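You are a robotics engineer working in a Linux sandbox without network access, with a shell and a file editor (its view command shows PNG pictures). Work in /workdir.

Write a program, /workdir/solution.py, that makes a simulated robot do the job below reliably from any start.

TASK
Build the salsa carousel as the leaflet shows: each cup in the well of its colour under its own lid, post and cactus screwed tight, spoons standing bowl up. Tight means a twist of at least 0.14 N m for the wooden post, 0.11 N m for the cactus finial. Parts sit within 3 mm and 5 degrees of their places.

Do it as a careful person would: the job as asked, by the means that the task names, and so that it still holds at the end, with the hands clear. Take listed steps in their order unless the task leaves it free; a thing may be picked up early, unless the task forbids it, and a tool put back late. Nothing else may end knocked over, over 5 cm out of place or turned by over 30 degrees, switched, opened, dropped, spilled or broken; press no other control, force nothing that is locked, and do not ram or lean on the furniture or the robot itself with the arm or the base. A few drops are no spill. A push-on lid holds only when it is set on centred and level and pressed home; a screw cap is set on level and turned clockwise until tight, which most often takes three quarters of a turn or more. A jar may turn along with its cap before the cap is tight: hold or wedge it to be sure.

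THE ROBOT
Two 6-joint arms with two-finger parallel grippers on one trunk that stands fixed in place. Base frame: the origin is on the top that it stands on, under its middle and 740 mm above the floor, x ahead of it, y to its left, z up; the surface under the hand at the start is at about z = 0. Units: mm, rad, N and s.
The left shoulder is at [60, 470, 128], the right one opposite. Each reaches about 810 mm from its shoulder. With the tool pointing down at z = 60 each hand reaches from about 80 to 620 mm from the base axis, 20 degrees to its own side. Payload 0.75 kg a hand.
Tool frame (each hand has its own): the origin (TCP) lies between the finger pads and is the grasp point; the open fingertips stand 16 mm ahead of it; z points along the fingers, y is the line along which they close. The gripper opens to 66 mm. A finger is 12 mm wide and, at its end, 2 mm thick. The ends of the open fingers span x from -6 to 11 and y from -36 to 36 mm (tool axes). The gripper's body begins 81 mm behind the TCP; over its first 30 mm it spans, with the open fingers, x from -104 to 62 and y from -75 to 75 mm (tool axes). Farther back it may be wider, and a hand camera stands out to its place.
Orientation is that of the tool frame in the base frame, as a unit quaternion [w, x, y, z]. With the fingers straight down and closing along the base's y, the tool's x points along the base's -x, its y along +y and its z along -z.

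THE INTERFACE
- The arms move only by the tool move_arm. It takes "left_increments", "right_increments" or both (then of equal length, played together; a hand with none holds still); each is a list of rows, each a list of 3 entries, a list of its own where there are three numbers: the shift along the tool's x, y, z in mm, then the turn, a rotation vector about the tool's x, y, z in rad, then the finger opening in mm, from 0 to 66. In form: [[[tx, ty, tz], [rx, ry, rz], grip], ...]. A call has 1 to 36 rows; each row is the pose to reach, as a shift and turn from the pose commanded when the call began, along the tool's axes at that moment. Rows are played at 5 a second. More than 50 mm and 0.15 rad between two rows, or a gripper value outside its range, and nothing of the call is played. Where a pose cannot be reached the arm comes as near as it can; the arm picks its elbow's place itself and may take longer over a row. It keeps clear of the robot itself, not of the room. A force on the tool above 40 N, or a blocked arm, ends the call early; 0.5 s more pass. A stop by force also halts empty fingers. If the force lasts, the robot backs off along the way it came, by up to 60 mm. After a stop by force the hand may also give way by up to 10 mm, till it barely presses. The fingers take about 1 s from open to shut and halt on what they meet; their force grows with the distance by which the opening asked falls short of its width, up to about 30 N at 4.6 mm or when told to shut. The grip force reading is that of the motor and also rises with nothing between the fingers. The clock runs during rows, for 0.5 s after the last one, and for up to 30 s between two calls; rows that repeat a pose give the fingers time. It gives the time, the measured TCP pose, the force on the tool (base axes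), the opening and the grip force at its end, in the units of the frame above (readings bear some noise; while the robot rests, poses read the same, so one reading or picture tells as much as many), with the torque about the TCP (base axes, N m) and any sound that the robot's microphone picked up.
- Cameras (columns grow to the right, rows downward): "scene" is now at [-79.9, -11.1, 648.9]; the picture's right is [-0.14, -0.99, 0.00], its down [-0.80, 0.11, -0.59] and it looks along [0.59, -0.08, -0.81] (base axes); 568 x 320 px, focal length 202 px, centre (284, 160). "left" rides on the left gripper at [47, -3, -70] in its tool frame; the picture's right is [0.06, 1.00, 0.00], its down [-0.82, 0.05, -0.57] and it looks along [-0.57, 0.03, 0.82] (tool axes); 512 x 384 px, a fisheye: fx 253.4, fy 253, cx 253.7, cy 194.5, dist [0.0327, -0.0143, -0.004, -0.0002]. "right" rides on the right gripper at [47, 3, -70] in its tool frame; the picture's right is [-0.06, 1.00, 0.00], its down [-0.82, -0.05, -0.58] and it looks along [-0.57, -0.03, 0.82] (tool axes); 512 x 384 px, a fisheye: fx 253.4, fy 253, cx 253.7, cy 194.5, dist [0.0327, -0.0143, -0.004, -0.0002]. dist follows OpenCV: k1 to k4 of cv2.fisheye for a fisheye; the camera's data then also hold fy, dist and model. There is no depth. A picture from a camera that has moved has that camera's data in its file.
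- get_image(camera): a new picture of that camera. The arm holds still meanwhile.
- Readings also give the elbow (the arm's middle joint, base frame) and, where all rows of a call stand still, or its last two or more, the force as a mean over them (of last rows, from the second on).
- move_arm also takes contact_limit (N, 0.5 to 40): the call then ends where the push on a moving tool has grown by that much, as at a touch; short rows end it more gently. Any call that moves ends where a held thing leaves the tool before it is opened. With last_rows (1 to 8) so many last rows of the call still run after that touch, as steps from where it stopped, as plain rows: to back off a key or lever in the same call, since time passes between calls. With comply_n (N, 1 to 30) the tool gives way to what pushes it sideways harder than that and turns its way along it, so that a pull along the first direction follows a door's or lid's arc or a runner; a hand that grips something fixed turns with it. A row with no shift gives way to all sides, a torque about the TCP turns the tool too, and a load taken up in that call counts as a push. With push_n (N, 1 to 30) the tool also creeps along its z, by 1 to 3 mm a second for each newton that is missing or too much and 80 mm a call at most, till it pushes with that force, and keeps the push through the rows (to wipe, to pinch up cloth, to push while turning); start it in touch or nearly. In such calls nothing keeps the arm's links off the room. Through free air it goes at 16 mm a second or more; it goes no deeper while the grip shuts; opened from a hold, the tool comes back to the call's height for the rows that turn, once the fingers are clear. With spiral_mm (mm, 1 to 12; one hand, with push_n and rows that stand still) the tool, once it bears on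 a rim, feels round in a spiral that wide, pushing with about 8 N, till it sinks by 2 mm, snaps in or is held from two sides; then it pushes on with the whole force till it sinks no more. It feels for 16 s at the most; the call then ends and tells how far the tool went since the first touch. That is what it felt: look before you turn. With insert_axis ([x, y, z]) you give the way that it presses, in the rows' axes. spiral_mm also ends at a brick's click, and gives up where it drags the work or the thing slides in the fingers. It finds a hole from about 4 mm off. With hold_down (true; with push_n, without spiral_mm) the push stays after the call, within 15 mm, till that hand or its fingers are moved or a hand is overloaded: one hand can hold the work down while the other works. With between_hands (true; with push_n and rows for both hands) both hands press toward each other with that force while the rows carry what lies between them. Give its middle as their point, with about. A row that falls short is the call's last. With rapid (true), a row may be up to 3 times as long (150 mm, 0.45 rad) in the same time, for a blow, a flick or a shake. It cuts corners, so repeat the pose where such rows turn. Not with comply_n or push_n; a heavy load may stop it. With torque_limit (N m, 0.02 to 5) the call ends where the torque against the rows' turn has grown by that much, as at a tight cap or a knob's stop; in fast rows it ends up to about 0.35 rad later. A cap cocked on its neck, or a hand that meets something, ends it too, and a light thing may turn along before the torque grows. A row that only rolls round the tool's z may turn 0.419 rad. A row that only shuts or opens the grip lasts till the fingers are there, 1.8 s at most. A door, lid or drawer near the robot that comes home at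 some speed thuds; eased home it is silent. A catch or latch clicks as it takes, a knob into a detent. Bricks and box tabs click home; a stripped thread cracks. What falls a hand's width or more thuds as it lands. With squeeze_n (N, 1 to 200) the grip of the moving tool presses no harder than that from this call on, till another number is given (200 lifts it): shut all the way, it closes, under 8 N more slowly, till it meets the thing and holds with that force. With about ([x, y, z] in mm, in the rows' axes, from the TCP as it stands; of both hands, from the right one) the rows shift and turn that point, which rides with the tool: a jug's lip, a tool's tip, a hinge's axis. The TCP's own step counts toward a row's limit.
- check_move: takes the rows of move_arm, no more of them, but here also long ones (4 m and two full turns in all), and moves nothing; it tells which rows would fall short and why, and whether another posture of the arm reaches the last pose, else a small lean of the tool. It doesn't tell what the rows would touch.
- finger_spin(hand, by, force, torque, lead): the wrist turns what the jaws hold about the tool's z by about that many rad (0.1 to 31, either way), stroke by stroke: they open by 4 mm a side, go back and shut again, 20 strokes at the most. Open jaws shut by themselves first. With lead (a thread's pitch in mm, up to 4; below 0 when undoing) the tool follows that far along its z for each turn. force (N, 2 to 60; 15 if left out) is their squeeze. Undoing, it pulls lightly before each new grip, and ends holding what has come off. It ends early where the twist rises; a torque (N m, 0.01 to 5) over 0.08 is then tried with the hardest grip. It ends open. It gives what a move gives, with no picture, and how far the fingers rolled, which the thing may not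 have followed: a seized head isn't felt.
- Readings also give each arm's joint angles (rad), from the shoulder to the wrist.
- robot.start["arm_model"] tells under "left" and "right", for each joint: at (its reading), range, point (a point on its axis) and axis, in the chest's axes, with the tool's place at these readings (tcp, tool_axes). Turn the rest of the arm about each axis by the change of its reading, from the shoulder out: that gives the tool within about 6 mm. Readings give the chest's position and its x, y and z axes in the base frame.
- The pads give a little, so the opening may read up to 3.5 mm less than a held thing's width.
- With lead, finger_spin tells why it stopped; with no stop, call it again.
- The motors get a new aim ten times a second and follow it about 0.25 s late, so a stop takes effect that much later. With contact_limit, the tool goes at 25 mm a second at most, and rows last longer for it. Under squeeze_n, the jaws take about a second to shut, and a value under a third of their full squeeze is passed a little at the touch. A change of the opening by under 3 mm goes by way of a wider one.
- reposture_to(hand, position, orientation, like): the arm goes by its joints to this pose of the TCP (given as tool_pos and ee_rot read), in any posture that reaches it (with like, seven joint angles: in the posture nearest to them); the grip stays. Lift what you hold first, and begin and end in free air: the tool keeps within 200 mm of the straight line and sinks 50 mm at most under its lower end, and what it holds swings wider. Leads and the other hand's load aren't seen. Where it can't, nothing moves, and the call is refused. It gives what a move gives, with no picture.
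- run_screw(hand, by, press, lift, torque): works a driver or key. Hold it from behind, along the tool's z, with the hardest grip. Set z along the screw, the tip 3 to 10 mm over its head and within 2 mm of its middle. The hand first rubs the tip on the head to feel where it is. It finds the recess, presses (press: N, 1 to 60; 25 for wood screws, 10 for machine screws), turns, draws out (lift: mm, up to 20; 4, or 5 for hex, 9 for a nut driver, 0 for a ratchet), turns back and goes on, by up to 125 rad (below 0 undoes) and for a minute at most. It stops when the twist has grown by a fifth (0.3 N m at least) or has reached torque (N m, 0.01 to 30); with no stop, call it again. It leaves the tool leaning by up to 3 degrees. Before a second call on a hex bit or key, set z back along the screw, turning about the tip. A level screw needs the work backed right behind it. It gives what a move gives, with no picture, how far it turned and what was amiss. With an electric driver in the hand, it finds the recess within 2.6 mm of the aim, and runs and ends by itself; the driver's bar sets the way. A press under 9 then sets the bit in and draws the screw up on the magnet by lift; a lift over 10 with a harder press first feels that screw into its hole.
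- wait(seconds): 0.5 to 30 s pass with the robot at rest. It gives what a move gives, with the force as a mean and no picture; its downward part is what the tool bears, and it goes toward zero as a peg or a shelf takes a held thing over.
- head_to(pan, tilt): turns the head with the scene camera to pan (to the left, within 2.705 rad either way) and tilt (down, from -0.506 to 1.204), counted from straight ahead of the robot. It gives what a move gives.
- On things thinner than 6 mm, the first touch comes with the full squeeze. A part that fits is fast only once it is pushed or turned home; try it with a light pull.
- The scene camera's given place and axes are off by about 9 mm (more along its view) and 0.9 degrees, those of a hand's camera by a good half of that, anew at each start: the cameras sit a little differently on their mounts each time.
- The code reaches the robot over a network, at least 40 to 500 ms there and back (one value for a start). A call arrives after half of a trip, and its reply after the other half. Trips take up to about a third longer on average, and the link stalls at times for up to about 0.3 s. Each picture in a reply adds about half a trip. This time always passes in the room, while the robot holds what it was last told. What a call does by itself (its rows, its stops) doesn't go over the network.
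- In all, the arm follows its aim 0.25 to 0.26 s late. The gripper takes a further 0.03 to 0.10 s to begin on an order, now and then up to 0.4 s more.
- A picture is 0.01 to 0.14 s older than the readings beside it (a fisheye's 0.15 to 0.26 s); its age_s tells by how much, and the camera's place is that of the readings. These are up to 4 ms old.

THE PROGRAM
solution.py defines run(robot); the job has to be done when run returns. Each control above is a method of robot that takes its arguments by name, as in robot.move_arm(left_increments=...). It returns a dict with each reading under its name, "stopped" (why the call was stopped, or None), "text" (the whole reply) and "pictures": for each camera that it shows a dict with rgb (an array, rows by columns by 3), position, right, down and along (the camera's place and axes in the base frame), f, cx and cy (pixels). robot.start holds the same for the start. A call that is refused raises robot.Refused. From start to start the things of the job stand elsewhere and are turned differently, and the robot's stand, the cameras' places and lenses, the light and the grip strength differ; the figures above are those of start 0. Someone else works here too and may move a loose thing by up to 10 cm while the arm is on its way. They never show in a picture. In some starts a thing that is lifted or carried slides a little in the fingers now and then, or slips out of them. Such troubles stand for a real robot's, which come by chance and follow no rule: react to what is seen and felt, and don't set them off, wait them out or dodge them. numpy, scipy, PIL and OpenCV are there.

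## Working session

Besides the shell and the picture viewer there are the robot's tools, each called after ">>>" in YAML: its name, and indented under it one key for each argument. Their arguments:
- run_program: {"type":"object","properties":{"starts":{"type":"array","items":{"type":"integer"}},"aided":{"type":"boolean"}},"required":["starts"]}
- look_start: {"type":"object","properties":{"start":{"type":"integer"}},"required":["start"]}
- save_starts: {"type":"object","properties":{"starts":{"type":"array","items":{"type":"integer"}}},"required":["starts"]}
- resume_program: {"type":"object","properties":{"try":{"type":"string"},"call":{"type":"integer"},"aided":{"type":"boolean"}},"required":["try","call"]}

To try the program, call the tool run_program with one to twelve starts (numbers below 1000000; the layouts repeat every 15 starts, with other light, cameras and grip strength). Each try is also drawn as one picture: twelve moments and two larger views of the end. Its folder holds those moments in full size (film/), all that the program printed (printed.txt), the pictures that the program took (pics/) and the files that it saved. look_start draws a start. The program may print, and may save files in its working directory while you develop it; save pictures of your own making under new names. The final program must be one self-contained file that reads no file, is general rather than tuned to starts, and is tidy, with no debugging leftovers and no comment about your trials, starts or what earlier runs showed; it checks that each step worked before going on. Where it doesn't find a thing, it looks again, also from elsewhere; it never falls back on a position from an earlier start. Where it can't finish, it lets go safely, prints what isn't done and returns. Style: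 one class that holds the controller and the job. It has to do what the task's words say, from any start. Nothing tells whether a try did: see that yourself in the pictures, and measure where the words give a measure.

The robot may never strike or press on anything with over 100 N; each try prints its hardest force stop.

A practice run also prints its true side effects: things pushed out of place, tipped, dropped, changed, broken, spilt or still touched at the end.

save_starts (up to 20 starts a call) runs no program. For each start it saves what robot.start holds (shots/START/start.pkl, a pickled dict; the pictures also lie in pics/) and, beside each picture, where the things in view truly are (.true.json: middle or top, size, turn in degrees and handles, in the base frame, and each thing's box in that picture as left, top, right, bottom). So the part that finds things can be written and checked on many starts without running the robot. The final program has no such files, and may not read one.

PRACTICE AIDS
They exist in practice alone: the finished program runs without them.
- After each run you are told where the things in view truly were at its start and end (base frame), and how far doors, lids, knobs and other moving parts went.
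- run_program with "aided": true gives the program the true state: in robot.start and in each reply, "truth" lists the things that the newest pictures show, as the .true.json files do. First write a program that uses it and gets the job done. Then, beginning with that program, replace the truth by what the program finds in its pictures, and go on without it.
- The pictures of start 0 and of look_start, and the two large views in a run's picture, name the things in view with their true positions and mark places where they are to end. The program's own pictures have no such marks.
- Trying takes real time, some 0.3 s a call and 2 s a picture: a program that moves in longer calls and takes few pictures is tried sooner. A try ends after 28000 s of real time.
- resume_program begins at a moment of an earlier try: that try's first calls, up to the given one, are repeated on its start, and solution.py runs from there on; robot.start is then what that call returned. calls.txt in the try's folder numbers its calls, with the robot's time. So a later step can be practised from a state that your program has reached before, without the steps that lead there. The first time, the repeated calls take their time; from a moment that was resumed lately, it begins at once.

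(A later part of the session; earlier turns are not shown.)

```bash
cd /workdir/dev; cat p6_move.py; cat devwrap.py; cat s3.py
```

```text
    # ----- Moving

    def play(self, arm, path, opening=None, rests=1, free=True, **options):
        """Leads the arm through these joint readings, commanding ahead by what friction holds back.

        After a free move, what the arm falls short by counts as its sag. Otherwise it stays as a push.
        """
        arm.opening = arm.opening if opening is None else min(opening, MAX_OPENING)
        commands = [arm.command]
        for joints in path:
            change = (joints - arm.expected) * (abs(joints - arm.expected) > 0.0004)
            sense = np.where(change, np.sign(change), arm.sense)
            start, end = commands[-1], commands[-1] + change + (sense - arm.sense) * friction_lag(joints)
            count = int(strides(forward(arm.chain, start)[0], forward(arm.chain, end)[0]) / 1.12) + 1
            commands += list(np.linspace(start, end, count + 1)[1:])
            arm.expected, arm.sense = arm.expected + change, sense
        commands = commands[1:] + commands[-1:] * rests
        while commands:
            origin, rows = inverse(forward(arm.chain, arm.command)[0]), []
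            while commands and len(rows) < 36 and (not rows or np.linalg.norm(rows[-1][1]) < 2.8):
                arm.command = commands.pop(0)
                step = origin @ forward(arm.chain, arm.command)[0]
                rows.append([step[:3, 3].tolist(), turn_vector(step[:3, :3]).tolist(), float(arm.opening)])
            reply = self.read(self.robot.move_arm(**{f"{arm.name}_increments": rows}, **options))
            behind = strides(*[forward(arm.chain, joints)[0] for joints in (arm.command, arm.joints)])
            if reply["stopped"] or "out of reach" in reply["text"] or behind > 1.3:
                arm.command, arm.expected, arm.sense = arm.joints, arm.joints, np.zeros(6)
                if options:
                    return reply
                raise RuntimeError(f"the {arm.name} arm was stopped: {reply['stopped'] or 'it fell short'}")
        if free:
            arm.expected = arm.joints
        return reply

    def joint_path(self, arm, corners):
        path = []
        for start, end in zip(corners, corners[1:]):
            tools = [forward(arm.chain, joints)[0] for joints in np.linspace(start, end, 7)]
            length = 6 * max(strides(a, b) for a, b in zip(tools, tools[1:]))
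            path += [start + part * (end - start) for part in eased(length)] if length > 1e-6 else []
        return path

    def joints_for(self, arm, tool):
        joints = solve_joints(arm.chain, tool, arm.error)
        if joints is None:
            raise RuntimeError(f"a pose is beyond the {arm.name} arm")
        return joints

    def aimed(self, arm):
        """Where the tool would be if it bore on nothing."""
        return forward(arm.chain, arm.expected, arm.error)[0]

    def slide(self, arm, *targets, step=12.0, **options):
        """Moves the tool along straight lines, by step mm a row."""
        corners = [self.aimed(arm), *targets]
        return self.play(arm, [self.joints_for(arm, twisted(start, part * twist_between(start, end)))
                               for start, end in zip(corners, targets)
                               for part in eased(max(strides(start, end, np.repeat([step, 0.1], 3)), 0.01))], **options)

    def orbit(self, arm, centre, degrees, step, **options):
        """Swings the tool round an upright axis, by step degrees a row."""
        return self.play(arm, [self.joints_for(arm, spin(part * degrees, centre) @ self.aimed(arm))
                               for part in eased(abs(degrees) / step)], **options)

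    def home_in(self, arm, target, tolerance, depth_tolerance):
        """Comes slowly down to the target. Friction holds the joints alike each time, so a second go corrects the first."""
        for _ in range(3):
            miss = twist_between(arm.relative, target)
            if np.linalg.norm(np.r_[miss[:2], 40 * miss[3:]]) < tolerance and abs(miss[2]) < depth_tolerance:
                return
            self.slide(arm, *([pose(6 * UP) @ target] if miss[2] > -5 else []), target, step=3.5)

    def relax(self, arm):
        """Takes back any push on what the hand bears on, so that it stays put when it lets go."""
        sense, arm.sense = arm.sense, np.sign(arm.joints - arm.expected)
        self.play(arm, np.linspace(arm.expected, arm.joints, 3)[1:])
        arm.sense = sense

    # ----- Finding room

    def fixtures(self):
        return self.stands() + [(SHOULDER_ROOM, pose(arm.chain.points[0] * [1, 1, 0])) for arm in self.arms]

    def obstacles(self, arm, but=()):
        return [*self.scene(but), *self.fixtures(), *[limb for other in self.arms if other is not arm
                                                      for limb in self.limbs(other)]]

    def clearance(self, arm, joints, balls, solids):
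        tool, points, _ = forward(arm.chain, joints, arm.error)
        forearm = points[2] + np.linspace(0.4, 1, 5)[:, None] * (points[4] - points[2])
        return (distances(solids, np.vstack([apply(tool, balls[:, :3]), forearm])) - np.r_[balls[:, 3], [35] * 5]).min()

    def retreats(self, arm, joints):
        """Postures higher up and drawn in toward the shoulder, each with the length of the way there."""
        tool, points, _ = forward(arm.chain, joints, arm.error)
        inward = unit((points[0] - points[4]) * [1, 1, 0])
        yield 0, joints
        for height in (20, 45, 75, 115, 165, 230):
            postures = [(height + pull, solve_joints(arm.chain, pose(height * UP + pull * inward) @ tool, arm.error, 1))
                        for pull in (0, 20, 45, 80, 120) if pull < 2 * height]
            yield from [each for each in postures if each[1] is not None][::3]

    def travel(self, arm, joints, opening=None):
        """Takes the arm, and what it holds, to a posture by the lowest way that is clear.

        Long ways pass above the height of loose things, which may have been moved.
        """
        balls = hand_balls(max(arm.width, opening or 0))
        if arm.held:
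            balls = np.vstack([balls, np.pad(apply(arm.held.relative, arm.held.body.points), ((0, 0), (0, 1)))])
        far = np.linalg.norm((forward(arm.chain, joints, arm.error)[0] - arm.relative)[:2, 3]) > 70
        around, aloft = (make_solids([*self.obstacles(arm, [arm.held]), (TABLE, pose(floor * UP))])
                         for floor in (0, far * (26 if arm.held else 66)))

        def room(start, end, solids, enough):
            least = np.inf
            for posture in [start, *self.joint_path(arm, [start, (start + end) / 2, end]), end]:
                least = min(least, self.clearance(arm, posture, balls, solids))
                if least < enough:
                    break
            return least

        ends = []
        for end in (arm.joints, joints):
            tightest = min(self.clearance(arm, end, balls, around) - 1.5, 6)
            ends.append([each for each in self.retreats(arm, end) if room(end, each[1], around, tightest) >= tightest])
        best = 1, None
        for (_, first), (_, second) in sorted(product(*ends), key=lambda pair: pair[0][0] + pair[1][0]):
            least = room(first, second, aloft, best[0] + 1)
            if least >= best[0] + 1:
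                best = least, [first, second]
            if least >= TRAVEL_ROOM:
                break
        if best[1] is None:
            raise RuntimeError(f"the {arm.name} arm finds no clear way")
        self.play(arm, self.joint_path(arm, [arm.expected, *best[1], joints]), opening, rests=2)

    def parking(self, arm):
        return self.joints_for(arm, pose((330, arm.chain.points[0][1], 250), DOWN))

    def park(self, but=None):
        for arm in self.arms:
            if arm is not but and abs(self.parking(arm) - arm.joints).max() > 0.15:
                self.travel(arm, self.parking(arm))

    def surroundings(self, arm, near, without=()):
        """The solids that the fingers may come right up to, and those that the hand should keep away from."""
        return (make_solids([(TABLE, np.eye(4)), *[(thing.body, self.place(thing)) for thing in near]]),
                make_solids([*self.scene([*near, *without]), *self.fixtures()]))

    def posture_cost(self, arm, tools, opening, close, apart):
        """How awkward the worst of these tool poses is; infinite unless all of them are in reach and clear."""
        postures = []
        for tool in tools:
            postures.append(solve_joints(arm.chain, tool, arm.error, 1))
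            if postures[-1] is None or abs(postures[-1][5]) > 2.9 or abs(postures[-1][5] - postures[-2:][0][5]) > 2:
                return np.inf
        cost, balls = 0.0, hand_balls(opening)
        for joints in postures:
            room = self.clearance(arm, joints, balls, apart)
            if room < 2.5 or self.clearance(arm, joints, balls, close) < 0.3:
                return np.inf
            strain = max(0.65 - joints[2], joints[2] - 2.35, 0)
            cost = max(cost, 12 / room + 8 * strain + 0.3 * abs(joints[5]) + 0.5 * abs(joints[3]))
        return cost

    def hover(self, point, distance):
        """Aims a hand at a point from about this far, or further. Gives the arm, or None."""
        best = np.inf, None, None
        for arm in self.arms:
            solids, stretch = self.surroundings(arm, []), np.linalg.norm(arm.chain.points[0] - point) / 200
            for tilt, further in product((0, 20, -20, 40, -40, 55), (0, 50, 110)):
                cost = stretch + abs(tilt) / 20 + further / 50
                for azimuth in ROUND[::2] if cost < best[0] else ():
                    tool = pose(point) @ grasp_pose(grip(0, 0, (), pad=(distance + further) * UP), azimuth, tilt)
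                    total = cost + self.posture_cost(arm, [tool], MAX_OPENING, *solids)
                    if total < best[0] and tool[2, 3] > 100:
                        best = total, arm, tool
        _, arm, tool = best
        if arm:
            self.park(but=arm)
            self.travel(arm, self.joints_for(arm, tool), MAX_OPENING)
        return arm


# ======== DEV ONLY ========
import pickle, time, os, traceback, json
np.set_printoptions(precision=1, suppress=True, linewidth=200)
TRUE = {'turntable': 'wooden turntable', 'foot': 'carousel foot', 'ring': 'glide ring', 'collar': 'brass collar', 'post': 'wooden post', 'cactus': 'cactus finial'}
for c in WELL_COLOURS: TRUE[c + ' cup'] = c + ' salsa cup'; TRUE[c + ' lid'] = c + ' cup lid'
DEG = np.array([1, 1, 1, 57.3, 57.3, 57.3])
class Spy:
    def __init__(s, robot, n=0):
        s.robot, s.start, s.Refused, s.n, s.log, s.truth, s.f, s.reply = robot, robot.start, robot.Refused, n, [], {}, open('dev.txt', 'w', 1), None
    def say(s, *a): print(f'[{s.n}]', *a, file=s.f)
    def __getattr__(s, name):
        def call(**k):
            s.n += 1
            try: r = getattr(s.robot, name)(**k)
            except s.Refused as e: s.say('REFUSED', name, e); raise
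            s.log.append((s.n, name, k, {a: ({c: {x: y for x, y in p.items() if x != 'rgb'} for c, p in b.items()} if a == 'pictures' else b) for a, b in r.items()}))
            if name != 'get_image': s.reply = r
            t = r.get('truth')
            if t is not None: s.truth = {x['name']: x for x in (t['things'] if isinstance(t, dict) else t)}
            extra = [l for l in r['text'].split('\n') if not l.startswith(('t:', 'left_', 'right_', 'chest', 'head', 'left joints', 'right joints'))]
            if name != 'get_image' and (extra or r['stopped']): s.say('TEXT', name, r['stopped'], extra)
            return r
        return call
def overlay(b, view, z=1.5):
    im = cv2.resize(np.clip(view.rgb, 0, 255).astype(np.uint8), None, fx=z, fy=z, interpolation=cv2.INTER_CUBIC)
    bl = cv2.resize(view.blind.astype(np.uint8), im.shape[1::-1], interpolation=cv2.INTER_NEAREST) > 0; im[bl, 2] = im[bl, 2] // 2 + 60
    view.pose = b.place(view.camera)
    for t in b.things.values():
        if not t.found or (t.seen is None and view.dist is not None): continue
        w = b.place(t); e = body_edges(view, t.body, w, b.scene(but=[t])); col = {True: (0, 255, 0), False: (255, 0, 0), None: (255, 0, 255)}[t.seen]
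        for u in project(view, apply(w, e.points)): cv2.circle(im, (int(((u[0] + .5) * z - .5) * 16), int(((u[1] + .5) * z - .5) * 16)), 10, col, -1, cv2.LINE_AA, 4)
    return im
class Dev(CarouselBuilder):
    def say(s, *a): s.robot.say(*a)
    def accept(s, node, camera, fit, floor):
        m = twist_between(s.place(node), fit.pose); r = super().accept(node, camera, fit, floor)
        s.notes = getattr(s, 'notes', []) + [f'{node.name}:{fit.share:.2f}/{np.linalg.norm(m[:3]):.1f}/{np.linalg.norm(m[3:])*57:.1f}' + (f'!{r:.0f}' if r > 12 else '')]
        return r
    def look(s, arm, *wanted):
        s.notes = []; r = super().look(arm, *wanted)
        os.makedirs('ov', exist_ok=True); cv2.imwrite(f'ov/{s.robot.n:04d}.jpg', overlay(s, arm.view)[..., ::-1])
        s.robot.log.append((s.robot.n, 'look', arm.name, dict(tool=arm.relative, width=arm.width, camera=s.place(arm.camera), held=arm.held and arm.held.name, things={n: (s.place(t), t.seen) for n, t in s.things.items() if t.found})))
        tr = ''
        for t in wanted:
            x = s.robot.truth.get(TRUE.get(t.name))
            if x: tr += f" {t.name} err {apply(s.place(t), t.body.middle) - x['centre']} tilt {x['tilt']}/{np.degrees(np.arccos(min(1,s.place(t)[2,2]))):.1f}"
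        tr += ' yaws ' + str([s.robot.truth.get(TRUE[n], {}).get('yaw') for n in ('foot', 'turntable', 'post', 'cactus')])
        s.say('look', arm.name, [t.name for t in wanted], r, ' '.join(s.notes), 'FAIL:' + ','.join(n for n, t in s.things.items() if t.seen is False), tr)
        return r
    def play(s, arm, path, opening=None, rests=1, free=True, **o):
        q0, s0 = arm.joints, arm.sense; r = super().play(arm, path, opening, rests, free, **o)
        goal = path[-1] if len(path) else q0
        m = twist_between(forward(arm.chain, goal, arm.error)[0], arm.relative) * DEG
        s.robot.log.append((s.robot.n, 'play', arm.name, dict(q0=q0, s0=s0, goal=goal, q=arm.joints, cmd=arm.command, sense=arm.sense, free=free, held=arm.held and arm.held.name, n=len(path))))
        s.say('  play', arm.name[0], len(path), 'at', arm.relative[:3, 3], 'miss', m, 'w', arm.width, 'F', np.array(r[arm.name + '_force']), 'Tz', r[arm.name + '_wrist_torque'][2], '' if free else 'contact', 'j5', round(np.degrees(arm.joints[5]), 1), round(np.degrees(arm.command[5]), 1))
        return r
    def best_grasp(s, thing, families, sequel):
        t = time.process_time(); p = super().best_grasp(thing, families, sequel)
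        s.say('PLAN', thing.name, p and (p.arm.name, round(p.cost, 1), round(np.degrees(np.arccos(min(1, -p.grasp[2, 2]))))), 'cpu', round(time.process_time() - t, 1)); return p
    def lower(s, arm, host, seat):
        r = super().lower(arm, host, seat); o = s.offset(arm.held, host, seat); s.say('LOWERED', arm.held.name, o[0], round(np.degrees(o[1]), 1)); return r
    def sits(s, thing, seat):
        r = super().sits(thing, seat); o = s.offset(thing, s.things[thing.host], seat); s.say('SITS', thing.name, r, o[0], round(np.degrees(o[1]), 1)); return r
    def search(s, view, thing, *a, **k):
        r = super().search(view, thing, *a, **k); s.say('search', view.camera.name, thing.name, r, s.place(thing)[:3, 3], round(s.place(thing)[2, 2], 1))
        return r
    def survey(s):
        super().survey(); os.makedirs('ov', exist_ok=True); cv2.imwrite(f'ov/{s.robot.n:04d}.jpg', overlay(s, s.photograph())[..., ::-1])
    def persist(s, step, *a):
        def logged(*a):
            if s.setbacks >= 4: raise KeyError('dev: enough setbacks')
            try: return step(*a)
            except (RuntimeError, s.robot.Refused) as e: s.say('SETBACK', e, ' < '.join(f.name for f in traceback.extract_tb(e.__traceback__)[::-1][:5])); raise
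        return super().persist(logged, *a)
    def recover(s):
        try: return super().recover()
        except (RuntimeError, s.robot.Refused) as e: s.say('SETBACK in recover', e, ' < '.join(f.name for f in traceback.extract_tb(e.__traceback__)[::-1][:5])); raise
    def stroke(s, a, d, t): r = super().stroke(a, d, t); s.say('STROKE', round(d), r); return r
    def settle(s, t, seat): o = s.offset(t, s.things[t.host], seat); s.say('SETTLE', t.name, o[0], round(np.degrees(o[1]), 1)); return super().settle(t, seat)
    def crank(s, d): s.say('CRANK', round(d)); return super().crank(d)
    def set_aside(s, t, g=None): s.say('ASIDE', t.name); return super().set_aside(t, g)
    def checkpoint(s, label):
        d = {k: v for k, v in s.__dict__.items() if k != 'robot'}
        for a in s.arms: a.view = None
        pickle.dump(d, open(f'ck_{s.robot.n:04d}.pkl', 'wb')); s.say('CHECKPOINT', label, 't', s.robot.reply and s.robot.reply['t'], 'cpu', round(time.process_time()), 'wall', round(time.time() - T0))
T0 = time.time()
def dev_start(robot, resume=None):
    if resume is None: return Dev(Spy(robot))
    b = Dev.__new__(Dev); b.__dict__.update(pickle.load(open(resume, 'rb'))); b.robot = Spy(robot, int(resume[-8:-4]))
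    fresh = {d['name']: d for d in inventory()}
    for n, t in b.things.items():
        if t.seat is not None: t.seat = min(fresh[n]['seats'], key=lambda x: abs(x - t.seat).sum())
        t.__dict__.update(fresh[n])
    return b
def run(robot):
    global RESUME
    if robot.start['t'] < 1: RESUME = None
    b = dev_start(robot, RESUME)
    try: script(b)
    except Exception: b.say(traceback.format_exc()); print(traceback.format_exc()[-600:])
    finally: b.checkpoint('end'); pickle.dump(b.robot.log, open('log.pkl', 'wb'))
def script(b):
    if RESUME is None:
        b.persist(b.prepare); b.checkpoint('prepared'); b.persist(b.tour); b.checkpoint('toured')
        for stage in STAGES[:3]:
            while b.pending(stage): b.persist(b.advance, stage); b.checkpoint(stage)
        return
    for stage in STAGES:
        while b.pending(stage): b.persist(b.advance, stage); b.checkpoint(stage)
```

```bash
cd /workdir/dev; sed -n 1,245p p7_job.py
```

```text
    # ----- Knowing where things are

    def middle(self, thing):
        return apply(self.place(thing), thing.body.middle)

    def lose(self, thing):
        thing.refuted.append(self.place(thing))
        thing.found = thing.confirmed = False
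        thing.seat = None

    def spot(self, arm, thing):
        """Looks for a thing at its known place and, failing that, wherever else the hand's camera sees.

        If what carries it does not show either, it is that which has been moved.
        """
        if self.look(arm, thing.marker):
            return True
        root = self.lineage(thing)[-1]
        lost = thing if root is thing or (root.marker is not thing and self.observe(arm.view, root.marker, [5])) else root
        self.lose(lost)
        if self.search(arm.view, lost) and not self.observe(arm.view, lost.marker):
            self.lose(lost)
        return lost.found

    def visit(self, thing):
        """Has a close look at a thing, and another if it turns out to be elsewhere."""
        for _ in range(3):
            point = self.middle(thing)
            arm = self.hover(point, 150)
            if arm is None:
                self.lose(thing)
            if arm is None or not self.spot(arm, thing):
                return False
            if np.linalg.norm(self.middle(thing) - point) < 50:
                break
        return True

    def search_views(self, last):
        """Pictures of the table: by hand where a thing was last, by the head, and by hand all over."""
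        grid = sorted((np.array([x, y, 0]) for x in (120, 300, 480) for y in range(-500, 501, 200)),
                      key=lambda point: np.linalg.norm(point - last))
        for number, point in enumerate([last * [1, 1, 0], *grid]):
            arm = self.hover(point, 210)
            if arm:
                yield self.photograph(arm)
            for pan, tilt in HEAD_ANGLES if number == 0 else ():
                self.park()
                self.read(self.robot.head_to(pan=pan, tilt=tilt))
                yield self.photograph()

    def find_lost(self):
        for thing in self.things.values():
            if not thing.found:
                if not any(self.search(view, thing, least=0.35) and self.visit(thing)
                           for view in self.search_views(self.middle(thing))):
                    thing.refuted.clear()
                    raise RuntimeError(f"the {thing.name} cannot be found")

    def tour(self):
        """Has a close look at every thing, which also teaches how the arms err."""
        for thing in self.things.values():
            if thing.found and not thing.marker.confirmed and thing.name != "leaflet":
                self.visit(thing)
        self.find_lost()

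    # ----- Choosing grasps

    def best_grasp(self, thing, families, sequel):
        """The arm and grasp that take a thing most easily, counting the cost of the sequel. None if none does."""
        where, best = self.place(thing), SimpleNamespace(cost=np.inf)
        solids = {arm.name: self.surroundings(arm, self.lineage(thing)) for arm in self.arms}
        options = [(abs(tilt) / 15 + self.dice.uniform(0, 1.5 * self.setbacks), arm, family, tilt, azimuth)
                   for arm in self.arms for family in families for tilt in family.tilts for azimuth in family.azimuths]
        for cost, arm, family, tilt, azimuth in sorted(options, key=lambda option: option[0]):
            if cost + 0.5 >= best.cost:
                break
            grasp = grasp_pose(family, azimuth, tilt)
            cost += 10 * abs((where @ grasp)[2, 1]) + self.posture_cost(
                arm, approach(where @ grasp, family.way, 30 * (families is thing.grips)), family.opening, *solids[arm.name])
            if cost < best.cost:
                cost += sequel(arm, family, grasp)
            if cost < best.cost:
                best = SimpleNamespace(cost=cost, arm=arm, family=family, grasp=grasp, thing=thing)
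        return best if best.cost < np.inf else None

    def seating(self, thing, host, seat):
        """A function that tells, for a grasp, the cost and the best spin of the thing in this seat."""
        goals = {degrees: self.place(host) @ spin(degrees, seat[:3, 3]) @ seat for degrees in thing.spins}
        solids = {arm.name: self.surroundings(arm, self.lineage(host), [thing]) for arm in self.arms}
        entry, known = thing.entry if host else 0, {}

        def judge(arm, family, grasp):
            costs = []
            for degrees, goal in goals.items():
                tool = goal @ grasp
                key = arm.name, *(tool.round(2) + 0).flat
                if key not in known:
                    known[key] = self.posture_cost(arm, approach(tool, family.way, entry + 22), family.width + 10,
                                                   *solids[arm.name])
                costs.append((known[key], degrees))
            return min(costs)

        return judge

    def plan_transfer(self, thing, host, seat):
        judge = self.seating(thing, host, seat)
        return self.best_grasp(thing, thing.grips, lambda *grasp: judge(*grasp)[0])

    def plan_sweep(self, thing, families, motions):
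        """Plans a grasp with which the thing, and all on it, can be taken through these motions."""
        moving = [other for other in self.things.values() if thing in self.lineage(other)]
        solids = {arm.name: self.surroundings(arm, [], moving + self.lineage(thing)) for arm in self.arms}

        def sequel(arm, family, grasp):
            tools = [motion @ self.place(thing) @ grasp for motion in (np.eye(4), *motions)]
            return self.posture_cost(arm, tools[:-1] + approach(tools[-1], family.way), family.opening, *solids[arm.name])

        return self.best_grasp(thing, families, sequel)

    # ----- Taking hold and letting go

    def reach_for(self, plan):
        """Brings the open fingers round a thing, looking on the way."""
        arm, thing, way = plan.arm, plan.thing, plan.family.way
        self.park(but=arm)
        planned = self.place(thing) @ plan.grasp
        self.travel(arm, self.joints_for(arm, planned @ pose(way[0])), plan.family.opening)
        for number in range(5):
            if not self.spot(arm, thing) or strides(planned, self.place(thing) @ plan.grasp, np.repeat([15, 0.3], 3)) > 1:
                raise RuntimeError(f"the {thing.name} is not where it was")
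            target, arm.family = self.place(thing) @ plan.grasp, plan.family
            if number == 0:
                self.slide(arm, target @ pose(way[1]))
            elif strides(arm.relative, target, np.repeat([1.2 + 0.3 * number, 0.035], 3)) < 1:
                return
            else:
                self.home_in(arm, target, 1.1, 1.1)
        if strides(arm.relative, target, np.repeat([3, 0.06], 3)) > 1:
            raise RuntimeError(f"the fingers do not get round the {thing.name}")

    def close_on(self, plan):
        self.play(plan.arm, [], 0, rests=2)
        if not -4.5 < plan.arm.width - plan.family.width < 2.5:
            self.loosen(plan.thing, 5 * ON_TABLE)
            raise RuntimeError(f"the fingers did not close on the {plan.thing.name}")

    def pick(self, plan):
        arm, thing = plan.arm, plan.thing
        self.reach_for(plan)
        self.close_on(plan)
        thing.origin, thing.seat = (thing.parent, thing.relative, plan.grasp), None
        self.attach(thing, arm)
        arm.held = thing
        self.loosen(thing, [1, 1, 0.5, 0.02, 0.03, 0.02], arm.relative @ pose(PAD))
        self.slide(arm, pose(30 * UP) @ arm.relative, step=6)
        self.loosen(arm, [0.3, 0.3, 1, 0.003, 0.003, 0.001])
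        self.check_hold(arm)

    def check_hold(self, arm, *others):
        """Measures how the thing lies in the hand. It may have slid or swung between the pads."""
        self.loosen(arm.held, [0.8, 0.2, 0.8, 0.008, 0.03, 0.008], arm.relative @ pose(PAD))
        self.look(arm, arm.held, *others)
        if not arm.held.seen:
            raise RuntimeError(f"the {arm.held.name} is not in the hand as it should be")

    def withdraw(self, arm):
        """Opens the fingers and takes them out the way they came."""
        family, arm.family = arm.family, None
        self.play(arm, [], max(family.width + 10, min(arm.opening, family.opening)), rests=3)
        self.slide(arm, *[arm.relative @ pose(step) for step in family.way[::-1]])

    def let_go(self, arm, host):
        thing = arm.held
        self.relax(arm)
        self.attach(thing, host)
        self.loosen(thing, [1, 1, 2.5, 0.02, 0.02, 0.02])
        arm.held = None
        self.withdraw(arm)

    # ----- Setting things in their places

    def over(self, arm, host, seat, height):
        """The tool pose that holds its thing this high above a seat."""
        return pose(height * UP) @ self.place(host) @ seat @ inverse(arm.held.relative)

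    def offset(self, thing, host, seat):
        """Where a thing is against a seat, and the angle by which it leans."""
        where, goal = self.place(thing), self.place(host) @ seat
        return (where - goal)[:3, 3], np.arccos(min(where[:3, 2] @ goal[:3, 2], 1))

    def lower(self, arm, host, seat):
        """Lowers the held thing toward a seat till it bears on something. Gives the height left."""
        height = self.offset(arm.held, host, seat)[0][2]
        while True:
            height = max(height - 10, -3)
            self.slide(arm, self.over(arm, host, seat, height), step=3, free=False)
            left = self.offset(arm.held, host, seat)[0][2]
            if left - height > 4.5 or height == -3:
                return left

    def insert(self, arm, host, seat):
        """Lines the held thing up over a seat and lowers it in; if it catches, lines it up anew."""
        thing, entry = arm.held, arm.held.entry if host else 0
        cost, degrees = self.seating(thing, host, seat)(arm, arm.family, inverse(thing.relative))
        if cost == np.inf:
            raise RuntimeError(f"the {thing.name} has swung too far in the hand")
        seat, marker = spin(degrees, seat[:3, 3]) @ seat, [] if host is None else [self.lineage(host)[-1].marker]
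        self.travel(arm, self.joints_for(arm, self.over(arm, host, seat, entry + 22)))
        for _ in range(3):
            self.check_hold(arm, *marker)
            if marker and not marker[0].seen and thing.name != "turntable":
                self.lose(self.lineage(host)[-1])
                raise RuntimeError(f"the {marker[0].name} is not where it was")
            self.slide(arm, self.over(arm, host, seat, entry + 12), step=4)
            self.check_hold(arm)
            self.home_in(arm, self.over(arm, host, seat, entry + 3), 0.8, 2)
            if self.lower(arm, host, seat) < 2.5 + 8 * (thing.twist > 0):
                return
            self.slide(arm, self.over(arm, host, seat, entry + 22), step=6)
        raise RuntimeError(f"the {thing.name} does not go into its place")

    def sits(self, thing, seat):
        shift, lean = self.offset(thing, self.things[thing.host], seat)
        return np.hypot(*shift[:2]) < 2.7 and -3 < shift[2] < 2.5 + 8 * (thing.twist > 0) and lean < 0.075

    def confirm(self, arm, thing, seat):
        self.loosen(self.things["foot"], 0.7 * ON_TABLE)
        self.loosen(self.things["turntable"], [0, 0, 0, 0, 0, 0.015])
        if not self.spot(arm, thing) or not self.sits(thing, seat):
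            raise RuntimeError(f"the {thing.name} does not sit in its place")
        self.settle(thing, seat)

    def settle(self, thing, seat):
        """Takes into the estimate that a seat holds its thing centred and upright."""
        thing.seat = seat
        upright = pose(seat[:3, 3], align(thing.relative[:3, 2], UP) @ thing.relative[:3, :3])
        lateral = 1.5 if thing.host.endswith(("cup", "turntable")) else 0.4
        self.tie(thing, self.things[thing.host], upright,
                 np.diag([1 / lateral, 1 / lateral, 0 if thing.twist else 1 / 0.3, 1 / 0.01, 1 / 0.01, 0]) ** 2)
        if thing.name == "turntable":
            thing.parent.marker = thing

    def put_back(self, arm):
        """Sets the held thing down where it was taken from."""
```

```bash
cd /workdir/dev; sed -n 246,480p p7_job.py; cat mock.py; cat lib.py ovs.py ed.py
```

```text
        host, relative, grasp = arm.held.origin
        seat = pose(relative[:3, 3], (relative @ grasp @ arm.held.relative)[:3, :3])
        self.travel(arm, self.joints_for(arm, self.over(arm, host, seat, 36)))
        self.home_in(arm, self.over(arm, host, seat, 27), 0.8, 2)
        self.lower(arm, host, seat)
        self.let_go(arm, host)

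    def free_spots(self, thing, for_both):
        """Roomy spots on the table: within easy reach of both arms, or else near the thing."""
        foot = self.place(self.things["foot"])
        solids = make_solids([*self.scene([thing]), *self.stands(), (self.things["turntable"].body, foot)])
        spots = np.array(list(product(range(140, 441, 20), range(-440, 441, 20), [8])), float)
        stretch = np.array([np.linalg.norm(spots - arm.chain.points[0], axis=1) for arm in self.arms])
        strain = abs(stretch - 380).max(0) / 24 if for_both else np.linalg.norm(spots - self.middle(thing), axis=1) / 80
        room = distances(solids, spots)
        merit = np.where(room > 38, np.minimum(room, thing.body.bound + 25) - strain, -np.inf)
        while merit.max() > -np.inf:
            spot = spots[merit.argmax()]
            merit[np.linalg.norm(spots - spot, axis=1) < 60] = -np.inf
            yield spot * [1, 1, 0]

    def set_aside(self, thing, goal=None):
        """Stands a thing on a free spot from which it can be taken on to a goal, or at least lays it on one."""
        kept, where = (thing.parent, thing.relative), self.place(thing)
        seats = [pose(spot) for spot in islice(self.free_spots(thing, bool(goal)), 10)]
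        if where[2, 2] < 0.9:
            seats += [pose(spot - self.middle(thing) * [1, 1, 0]) @ where for spot in islice(self.free_spots(thing, False), 5)]
        for seat in seats:
            plan = self.plan_transfer(thing, None, seat)
            if plan and goal and seat[2, 2] > 0.9:
                thing.parent, thing.relative = None, seat
                plan = self.plan_transfer(thing, *goal) and plan
                thing.parent, thing.relative = kept
            if plan:
                self.pick(plan)
                self.insert(plan.arm, None, seat)
                self.let_go(plan.arm, None)
                self.spot(plan.arm, thing)
                return
        raise RuntimeError(f"there is no way to take the {thing.name} on")

    # ----- Moving the carousel

    def clear_site(self, where):
        """Sets aside whatever lies where the turntable will stand over the foot."""
        for thing in self.things.values():
            if thing.grips and thing.parent is None and thing.name != "turntable":
                if np.linalg.norm((apply(self.place(thing), thing.body.points) - where[:3, 3])[:, :2], axis=1).min() < 109:
                    self.set_aside(thing)

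    def draw_near(self):
        """Slides the foot toward a shoulder if it stands too far off for an upright hand."""
        foot = self.things["foot"]
        gaps = sorted(((arm.chain.points[0] - self.place(foot)[:3, 3]) * [1, 1, 0] for arm in self.arms), key=np.linalg.norm)
        if np.linalg.norm(gaps[0]) < SCREW_REACH:
            return
        fixed = make_solids(self.scene([thing for thing in self.things.values() if thing.grips or thing is foot]))
        rim = apply(self.place(foot), self.things["turntable"].body.points)
        shifts = [unit(gap) * (np.linalg.norm(gap) - SCREW_REACH + 12) for gap in gaps]
        shift = max(shifts, key=lambda each: min(distances(fixed, rim + each).min(), 6) - np.linalg.norm(each) / 20)
        self.clear_site(pose(shift) @ self.place(foot))
        plan = self.plan_sweep(foot, DRAG_GRIPS, [pose(shift)])
        if plan is None:
            raise RuntimeError("no grasp slides the foot nearer")
        self.reach_for(plan)
        self.close_on(plan)
        self.attach(foot, plan.arm)
        try:
            self.slide(plan.arm, pose(shift) @ plan.arm.relative, step=3, free=False)
            self.relax(plan.arm)
        finally:
            self.put(foot, None, pose(self.place(foot)[:3, 3] * [1, 1, 0]), [3, 3, 0.1, 0.001, 0.001, 0.01])
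        self.withdraw(plan.arm)
        self.spot(plan.arm, foot)

    def bearing(self, thing, seat):
        """By how many degrees the turntable must turn for a seat to face the arm nearest to a thing."""
        if thing.host in ("foot", "post"):
            return 0.0
        centre = self.place(self.things["turntable"])[:3, 3]
        shoulder = min((arm.chain.points[0] for arm in self.arms), key=lambda point: np.linalg.norm(point - self.middle(thing)))
        outward = (self.place(self.things[thing.host]) @ seat)[:3, 3] - centre
        return np.degrees(wrap(heading(shoulder - centre) - heading(outward)))

    def crank(self, degrees):
        """Turns the turntable by up to this much, with a socket between the loosely shut fingers."""
        table = self.things["turntable"]
        centre = self.place(table)[:3, 3]
        for stroke in np.sign(degrees) * np.unique(np.minimum(abs(degrees), (25, 45, 70, 100)))[::-1]:
            plan = self.plan_sweep(table, CRANK_GRIPS, [spin(part * stroke, centre) for part in (0.25, 0.5, 0.75, 1)])
            if plan and (plan.cost < 9 or abs(stroke) <= 25):
                break
        else:
            raise RuntimeError("no grasp turns the turntable")
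        self.reach_for(plan)
        self.play(plan.arm, [], plan.family.width + 2.5, rests=2)
        centre, before = self.place(table)[:3, 3], plan.arm.relative
        try:
            self.orbit(plan.arm, centre, stroke, 4, rests=3)
        finally:
            turned = heading(apply(plan.arm.relative, PAD) - centre) - heading(apply(before, PAD) - centre)
            table.relative = table.relative @ spin(np.degrees(turned))
            self.loosen(table, [0.3, 0.3, 0, 0.002, 0.002, 0.03])
        self.withdraw(plan.arm)
        self.spot(plan.arm, table)

    # ----- The job

    def seat_for(self, thing):
        taken = [other.seat for other in self.things.values() if other.host == thing.host and other is not thing]
        return min((seat for seat in thing.seats if not any(seat is other for other in taken)),
                   key=lambda seat: abs(self.bearing(thing, seat)))

    def fit(self, thing):
        """Takes a thing to its place, first turning the turntable or changing the grasp if need be."""
        host, seat = self.things[thing.host], self.seat_for(thing)
        for _ in range(7):
            plan = self.plan_transfer(thing, host, seat)
            easy = plan and plan.cost < 5.5 + abs(thing.grips[0].tilts[0]) / 15
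            if not easy and abs(self.bearing(thing, seat)) > 20:
                self.crank(self.bearing(thing, seat))
            elif plan is None:
                self.set_aside(thing, (host, seat))
            else:
                self.pick(plan)
                self.insert(plan.arm, host, seat)
                self.let_go(plan.arm, host)
                return self.confirm(plan.arm, thing, seat)
        raise RuntimeError(f"no grasp takes the {thing.name} to its place")

    def roll(self, arm, degrees, step, **options):
        """Rolls the wrist alone, clockwise as seen from above."""
        change = np.radians(degrees) * np.eye(6)[5] * np.sign(arm.chain.axes[5, 2])
        return self.play(arm, [arm.expected + part * change for part in eased(abs(degrees) / step + 0.01)], **options)

    def stroke(self, arm, degrees, twist):
        """Turns what is gripped clockwise by up to this much. Tells whether it resisted with more than the twist."""
        torque = f"{arm.name}_wrist_torque"
        for _ in range(2):
            reply = self.roll(arm, degrees / 2, 6, free=False, torque_limit=twist)
            if reply["stopped"] or reply[torque][2] > twist + 0.03:
                readings = [0.0]
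                for _ in range(7):
                    readings.append(self.roll(arm, 1.3, 1, free=False)[torque][2])
                    if np.mean(readings[-2:]) > twist + WRIST_FRICTION:
                        return True
                break
        return False

    def square_up(self, plan, start):
        """Rolls the open fingers back for a stroke and centres them on the thing. Gives the degrees of roll left."""
        arm, thing = plan.arm, plan.thing
        back = np.degrees((arm.joints[5] - start) * np.sign(arm.chain.axes[5, 2]))
        askew = np.degrees(heading((inverse(self.place(thing)) @ arm.relative)[:3, 0]))
        ahead = (askew + back + 8) % 180 - 8 if len(thing.yaws) > 1 else 0
        self.roll(arm, ahead - back, 20)
        local = (inverse(self.place(thing)) @ arm.relative)[:3, :3]
        self.home_in(arm, self.place(thing) @ pose(plan.grasp[:3, 3], align(local[:, 2], -UP) @ local), 1.7, 2.2)
        return 180 - ahead

    def tighten(self, thing):
        """Screws a thing down, half a turn a stroke, till it resists with more than its twist."""
        centre, host = self.place(thing)[:3, 3], self.things[thing.host]
        plan = self.plan_sweep(thing, thing.screw_grips, [spin(-degrees, centre) for degrees in range(30, 181, 30)])
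        if plan is None:
            raise RuntimeError(f"no grasp turns the {thing.name}")
        self.reach_for(plan)
        arm, start = plan.arm, plan.arm.joints[5]
        for _ in range(18):
            degrees = self.square_up(plan, start)
            self.close_on(plan)
            before = arm.joints[5]
            resists = self.stroke(arm, degrees, thing.twist)
            jammed = resists and self.offset(thing, host, thing.seat)[0][2] > 4.5
            if jammed:
                self.roll(arm, -np.degrees(abs(arm.joints[5] - start)), 6)
            self.relax(arm)
            thing.relative = thing.relative @ spin(np.degrees((before - arm.joints[5]) * np.sign(arm.chain.axes[5, 2])))
            self.loosen(thing, [0.1, 0.1, 0.7, 0.003, 0.003, 0.06 + 0.1 * resists])
            self.loosen(self.things["foot"], 0.3 * ON_TABLE)
            self.play(arm, [], plan.family.opening, rests=4)
            self.look(arm, thing)
            self.settle(thing, thing.seat)
            if resists and not jammed:
                thing.tight = True
                return self.withdraw(arm)
        raise RuntimeError(f"the {thing.name} does not get tight")

    def recover(self):
        """Puts back whatever is held and takes the hands out of the way."""
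        for arm in self.arms:
            if arm.held:
                self.play(arm, [], rests=4)
                if arm.width > arm.family.width - 6:
                    self.put_back(arm)
                else:
                    self.attach(arm.held, None)
                    self.lose(arm.held)
                    arm.held = None
            if arm.family:
                self.withdraw(arm)

    def persist(self, step, *arguments):
        """Carries out a step, setting things right and trying again after each setback."""
        for self.setbacks in range(7):
            try:
                self.recover()
                return step(*arguments)
            except (RuntimeError, self.robot.Refused) as trouble:
                print(f"Setback: {trouble}.")
        raise RuntimeError("too many setbacks")

    def pending(self, stage):
        return [thing for thing in self.things.values() if thing.name.endswith(stage)
                and (thing.seat is None or (thing.twist and not thing.tight))]

    def advance(self, stage):
        """Does one of the things that are left to do at a stage."""
        self.find_lost()
        thing = min(self.pending(stage), key=lambda each: abs(self.bearing(each, self.seat_for(each))))
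        if stage == "ring":
            self.draw_near()
        if stage == "turntable":
            self.clear_site(self.place(self.things["foot"]))
        if thing.seat is None:
            self.fit(thing)
        if thing.twist:
            self.tighten(thing)

    def prepare(self):
        for arm in self.arms:
            self.calibrate_camera(arm)
            self.travel(arm, self.parking(arm), MAX_OPENING)
        self.survey()
"""Dry run of the planning on the surveyed layouts, with a flawless robot."""
from lib import *
import traceback,io,contextlib
LAY=pickle.load(open('/workdir/dev/layouts.pkl','rb')); ST=pickle.load(open('/workdir/shots/1/start.pkl','rb'))
class Mock(CarouselBuilder):
    def __init__(s,lay):
        super().__init__(SimpleNamespace(start=ST,Refused=KeyError)); s.notes=[]; s.rows=0
        for n,t in s.things.items():
            if t in s.spoons: s.put(t,s.things['rack'],RACK_HOLES[s.spoons.index(t)],np.zeros(6))
            else: s.put(t,None,lay[n],np.zeros(6))
            t.confirmed=True
        for a in s.arms: a.joints=a.expected=a.command=s.parking(a); a.relative=forward(a.chain,a.joints)[0]
    def play(s,arm,path,opening=None,rests=1,free=True,**o):
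        if opening is not None: arm.opening=min(opening,66); arm.width=arm.opening or arm.family.width
        s.rows+=len(path)+rests+2.5
        if len(path):
            assert abs(np.diff([arm.joints,*path],axis=0)).max()<.6,'jump'
            arm.joints=arm.expected=path[-1]; arm.relative=forward(arm.chain,arm.joints)[0]
        return {'stopped':None}
    def look(s,arm,*w):
        for t in w: t.seen=True
        return True
    def tie(s,*a): pass
    def attach(s,n,p): w=s.place(n); n.parent,n.relative=p,inverse(s.place(p))@w
    def relax(s,arm): pass
    def lower(s,arm,host,seat): s.slide(arm,s.over(arm,host,seat,0),step=3); return 0
    def pick(s,p): s.notes.append(f"{p.thing.name.replace(' ','')[:2]+p.thing.name[-3:]}:{p.arm.name[0]}{np.degrees(np.arccos(min(1,-p.grasp[2,2]))):.0f}/{p.cost:.1f}"); super().pick(p)
    def crank(s,d): s.notes.append(f'CRANK{d:.0f}'); super().crank(d)
    def set_aside(s,t,g=None): s.notes.append('ASIDE' if g else 'CLEAR'); super().set_aside(t,g)
    def plan_sweep(s,t,f,m):
        p=super().plan_sweep(t,f,m); s.notes.append('('+(f"{t.name[:4]} {p.arm.name[0]}{np.degrees(np.arccos(min(1,-p.grasp[2,2]))):.0f}/{p.cost:.1f}" if p else 'none')+')'); return p
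    def persist(s,step,*a):
        def logged(*a):
            try: return step(*a)
            except RuntimeError as e: s.notes.append('!!'+'<'.join(f.name for f in traceback.extract_tb(e.__traceback__)[::-1][:4])); raise
        return super().persist(logged,*a)
    def tighten(s,t):
        p=s.plan_sweep(t,t.screw_grips,[spin(-d,s.place(t)[:3,3]) for d in range(30,181,30)])
        if p is None: raise RuntimeError('no screw grasp')
        s.reach_for(p); s.withdraw(p.arm); t.tight=True
def dry(k,lay):
    b=Mock(lay); t0=time.time(); out=io.StringIO()
    try:
        with contextlib.redirect_stdout(out):
            for st in STAGES:
                while b.pending(st): b.persist(b.advance,st)
        r='OK'
    except RuntimeError as e: r='FAILED'
    except Exception: r=traceback.format_exc()
    print(k,r,round(time.time()-t0),'s cpu',round(b.rows/5),'s;',' '.join(b.notes),sorted(set(out.getvalue().split('\n')[:-1])),flush=True); return b
if __name__=='__main__':
    for k in map(int,sys.argv[1:]): dry(k,LAY[k])
import os,pickle,glob,time,json,sys
os.environ.setdefault('OMP_NUM_THREADS','1'); os.environ.setdefault('OPENBLAS_NUM_THREADS','1')
_d=os.path.dirname(os.path.abspath(__file__))
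def source(): return ''.join(open(f).read() for f in sorted(glob.glob(_d+'/p[0-9]_*.py')))
open('/tmp/_all.py','w').write(source())
exec(compile(source(),'/tmp/_all.py','exec'))
from sheet import sheet
np.set_printoptions(precision=2,suppress=True,linewidth=200)
def Rq(q): return Rotation.from_quat([q[1],q[2],q[3],q[0]]).as_matrix()
def loadlog(run): return pickle.load(open(glob.glob(f'/workdir/runs/{run}'+('' if run.endswith('/') else '*/')+'log.pkl')[0],'rb'))
TRUE={'turntable':'wooden turntable','foot':'carousel foot','ring':'glide ring','collar':'brass collar'}
for c in WELL_COLOURS: TRUE[c+' cup']=c+' salsa cup'; TRUE[c+' lid']=c+' cup lid'
def overlay(b,view,z=1.5):
    im=cv2.resize(np.clip(view.rgb,0,255).astype(np.uint8),None,fx=z,fy=z,interpolation=cv2.INTER_CUBIC)
    bl=cv2.resize(view.blind.astype(np.uint8),im.shape[1::-1],interpolation=cv2.INTER_NEAREST)>0; im[bl]=im[bl]//2+np.array([0,0,60],np.uint8)
    view.pose=b.place(view.camera)
    for t in b.things.values():
        if not t.found: continue
        w=b.place(t); e=body_edges(view,t.body,w,b.scene(but=[t])); col={True:(0,255,0),False:(255,0,0),None:(255,0,255)}[getattr(t,'seen',None)]
        for u in project(view,apply(w,e.points)): cv2.circle(im,(int(((u[0]+.5)*z-.5)*16),int(((u[1]+.5)*z-.5)*16)),12,col,-1,cv2.LINE_AA,4)
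    return im
def rundir(run): return glob.glob(f'/workdir/runs/{run}'+('' if run.endswith('/') else '*/'))[0]
def pictures(run):
    """(call, camera, picture, last readings) of a dev run."""
    L=loadlog(run); fs=[f for f in sorted(glob.glob(rundir(run)+'pics/*.png'),key=lambda f:int(os.path.basename(f).split('_')[0])) if not os.path.basename(f).startswith('000')]; out=[]; last=None
    fs=fs[len(fs)-sum(e[1]=='get_image' for e in L):]
    for e in L:
        if e[1]=='get_image':
            c=e[2]['camera']; p=dict(e[3]['pictures'][c]); f=fs[len(out)]; assert c in f; p['file']=f; out.append((e[0],c,p,last))
        elif e[1] in('move_arm','head_to','wait','finger_spin'): last=e[3]
    return out
def loadrgb(p): p=dict(p); p['rgb']=cv2.imread(p['file'])[...,::-1].copy(); return p
import sys,glob,cv2,os
from sheet import sheet
run=glob.glob(f'/workdir/runs/{sys.argv[1]}')[0]; cols=int(sys.argv[2]); sc=float(sys.argv[3]); ims=[];lab=[]
for n in sys.argv[4:]:
    f=f'{run}/ov/{int(n):04d}.jpg'
    if os.path.exists(f): ims.append(cv2.resize(cv2.imread(f)[...,::-1],None,fx=sc,fy=sc,interpolation=cv2.INTER_AREA)); lab.append(n)
sheet(ims,cols,labels=lab)
def sub(f,a,b,n=1):
    s=open(f).read(); assert s.count(a)>=1,(f,a); open(f,'w').write(s.replace(a,b) if n==0 else s.replace(a,b,n))
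```

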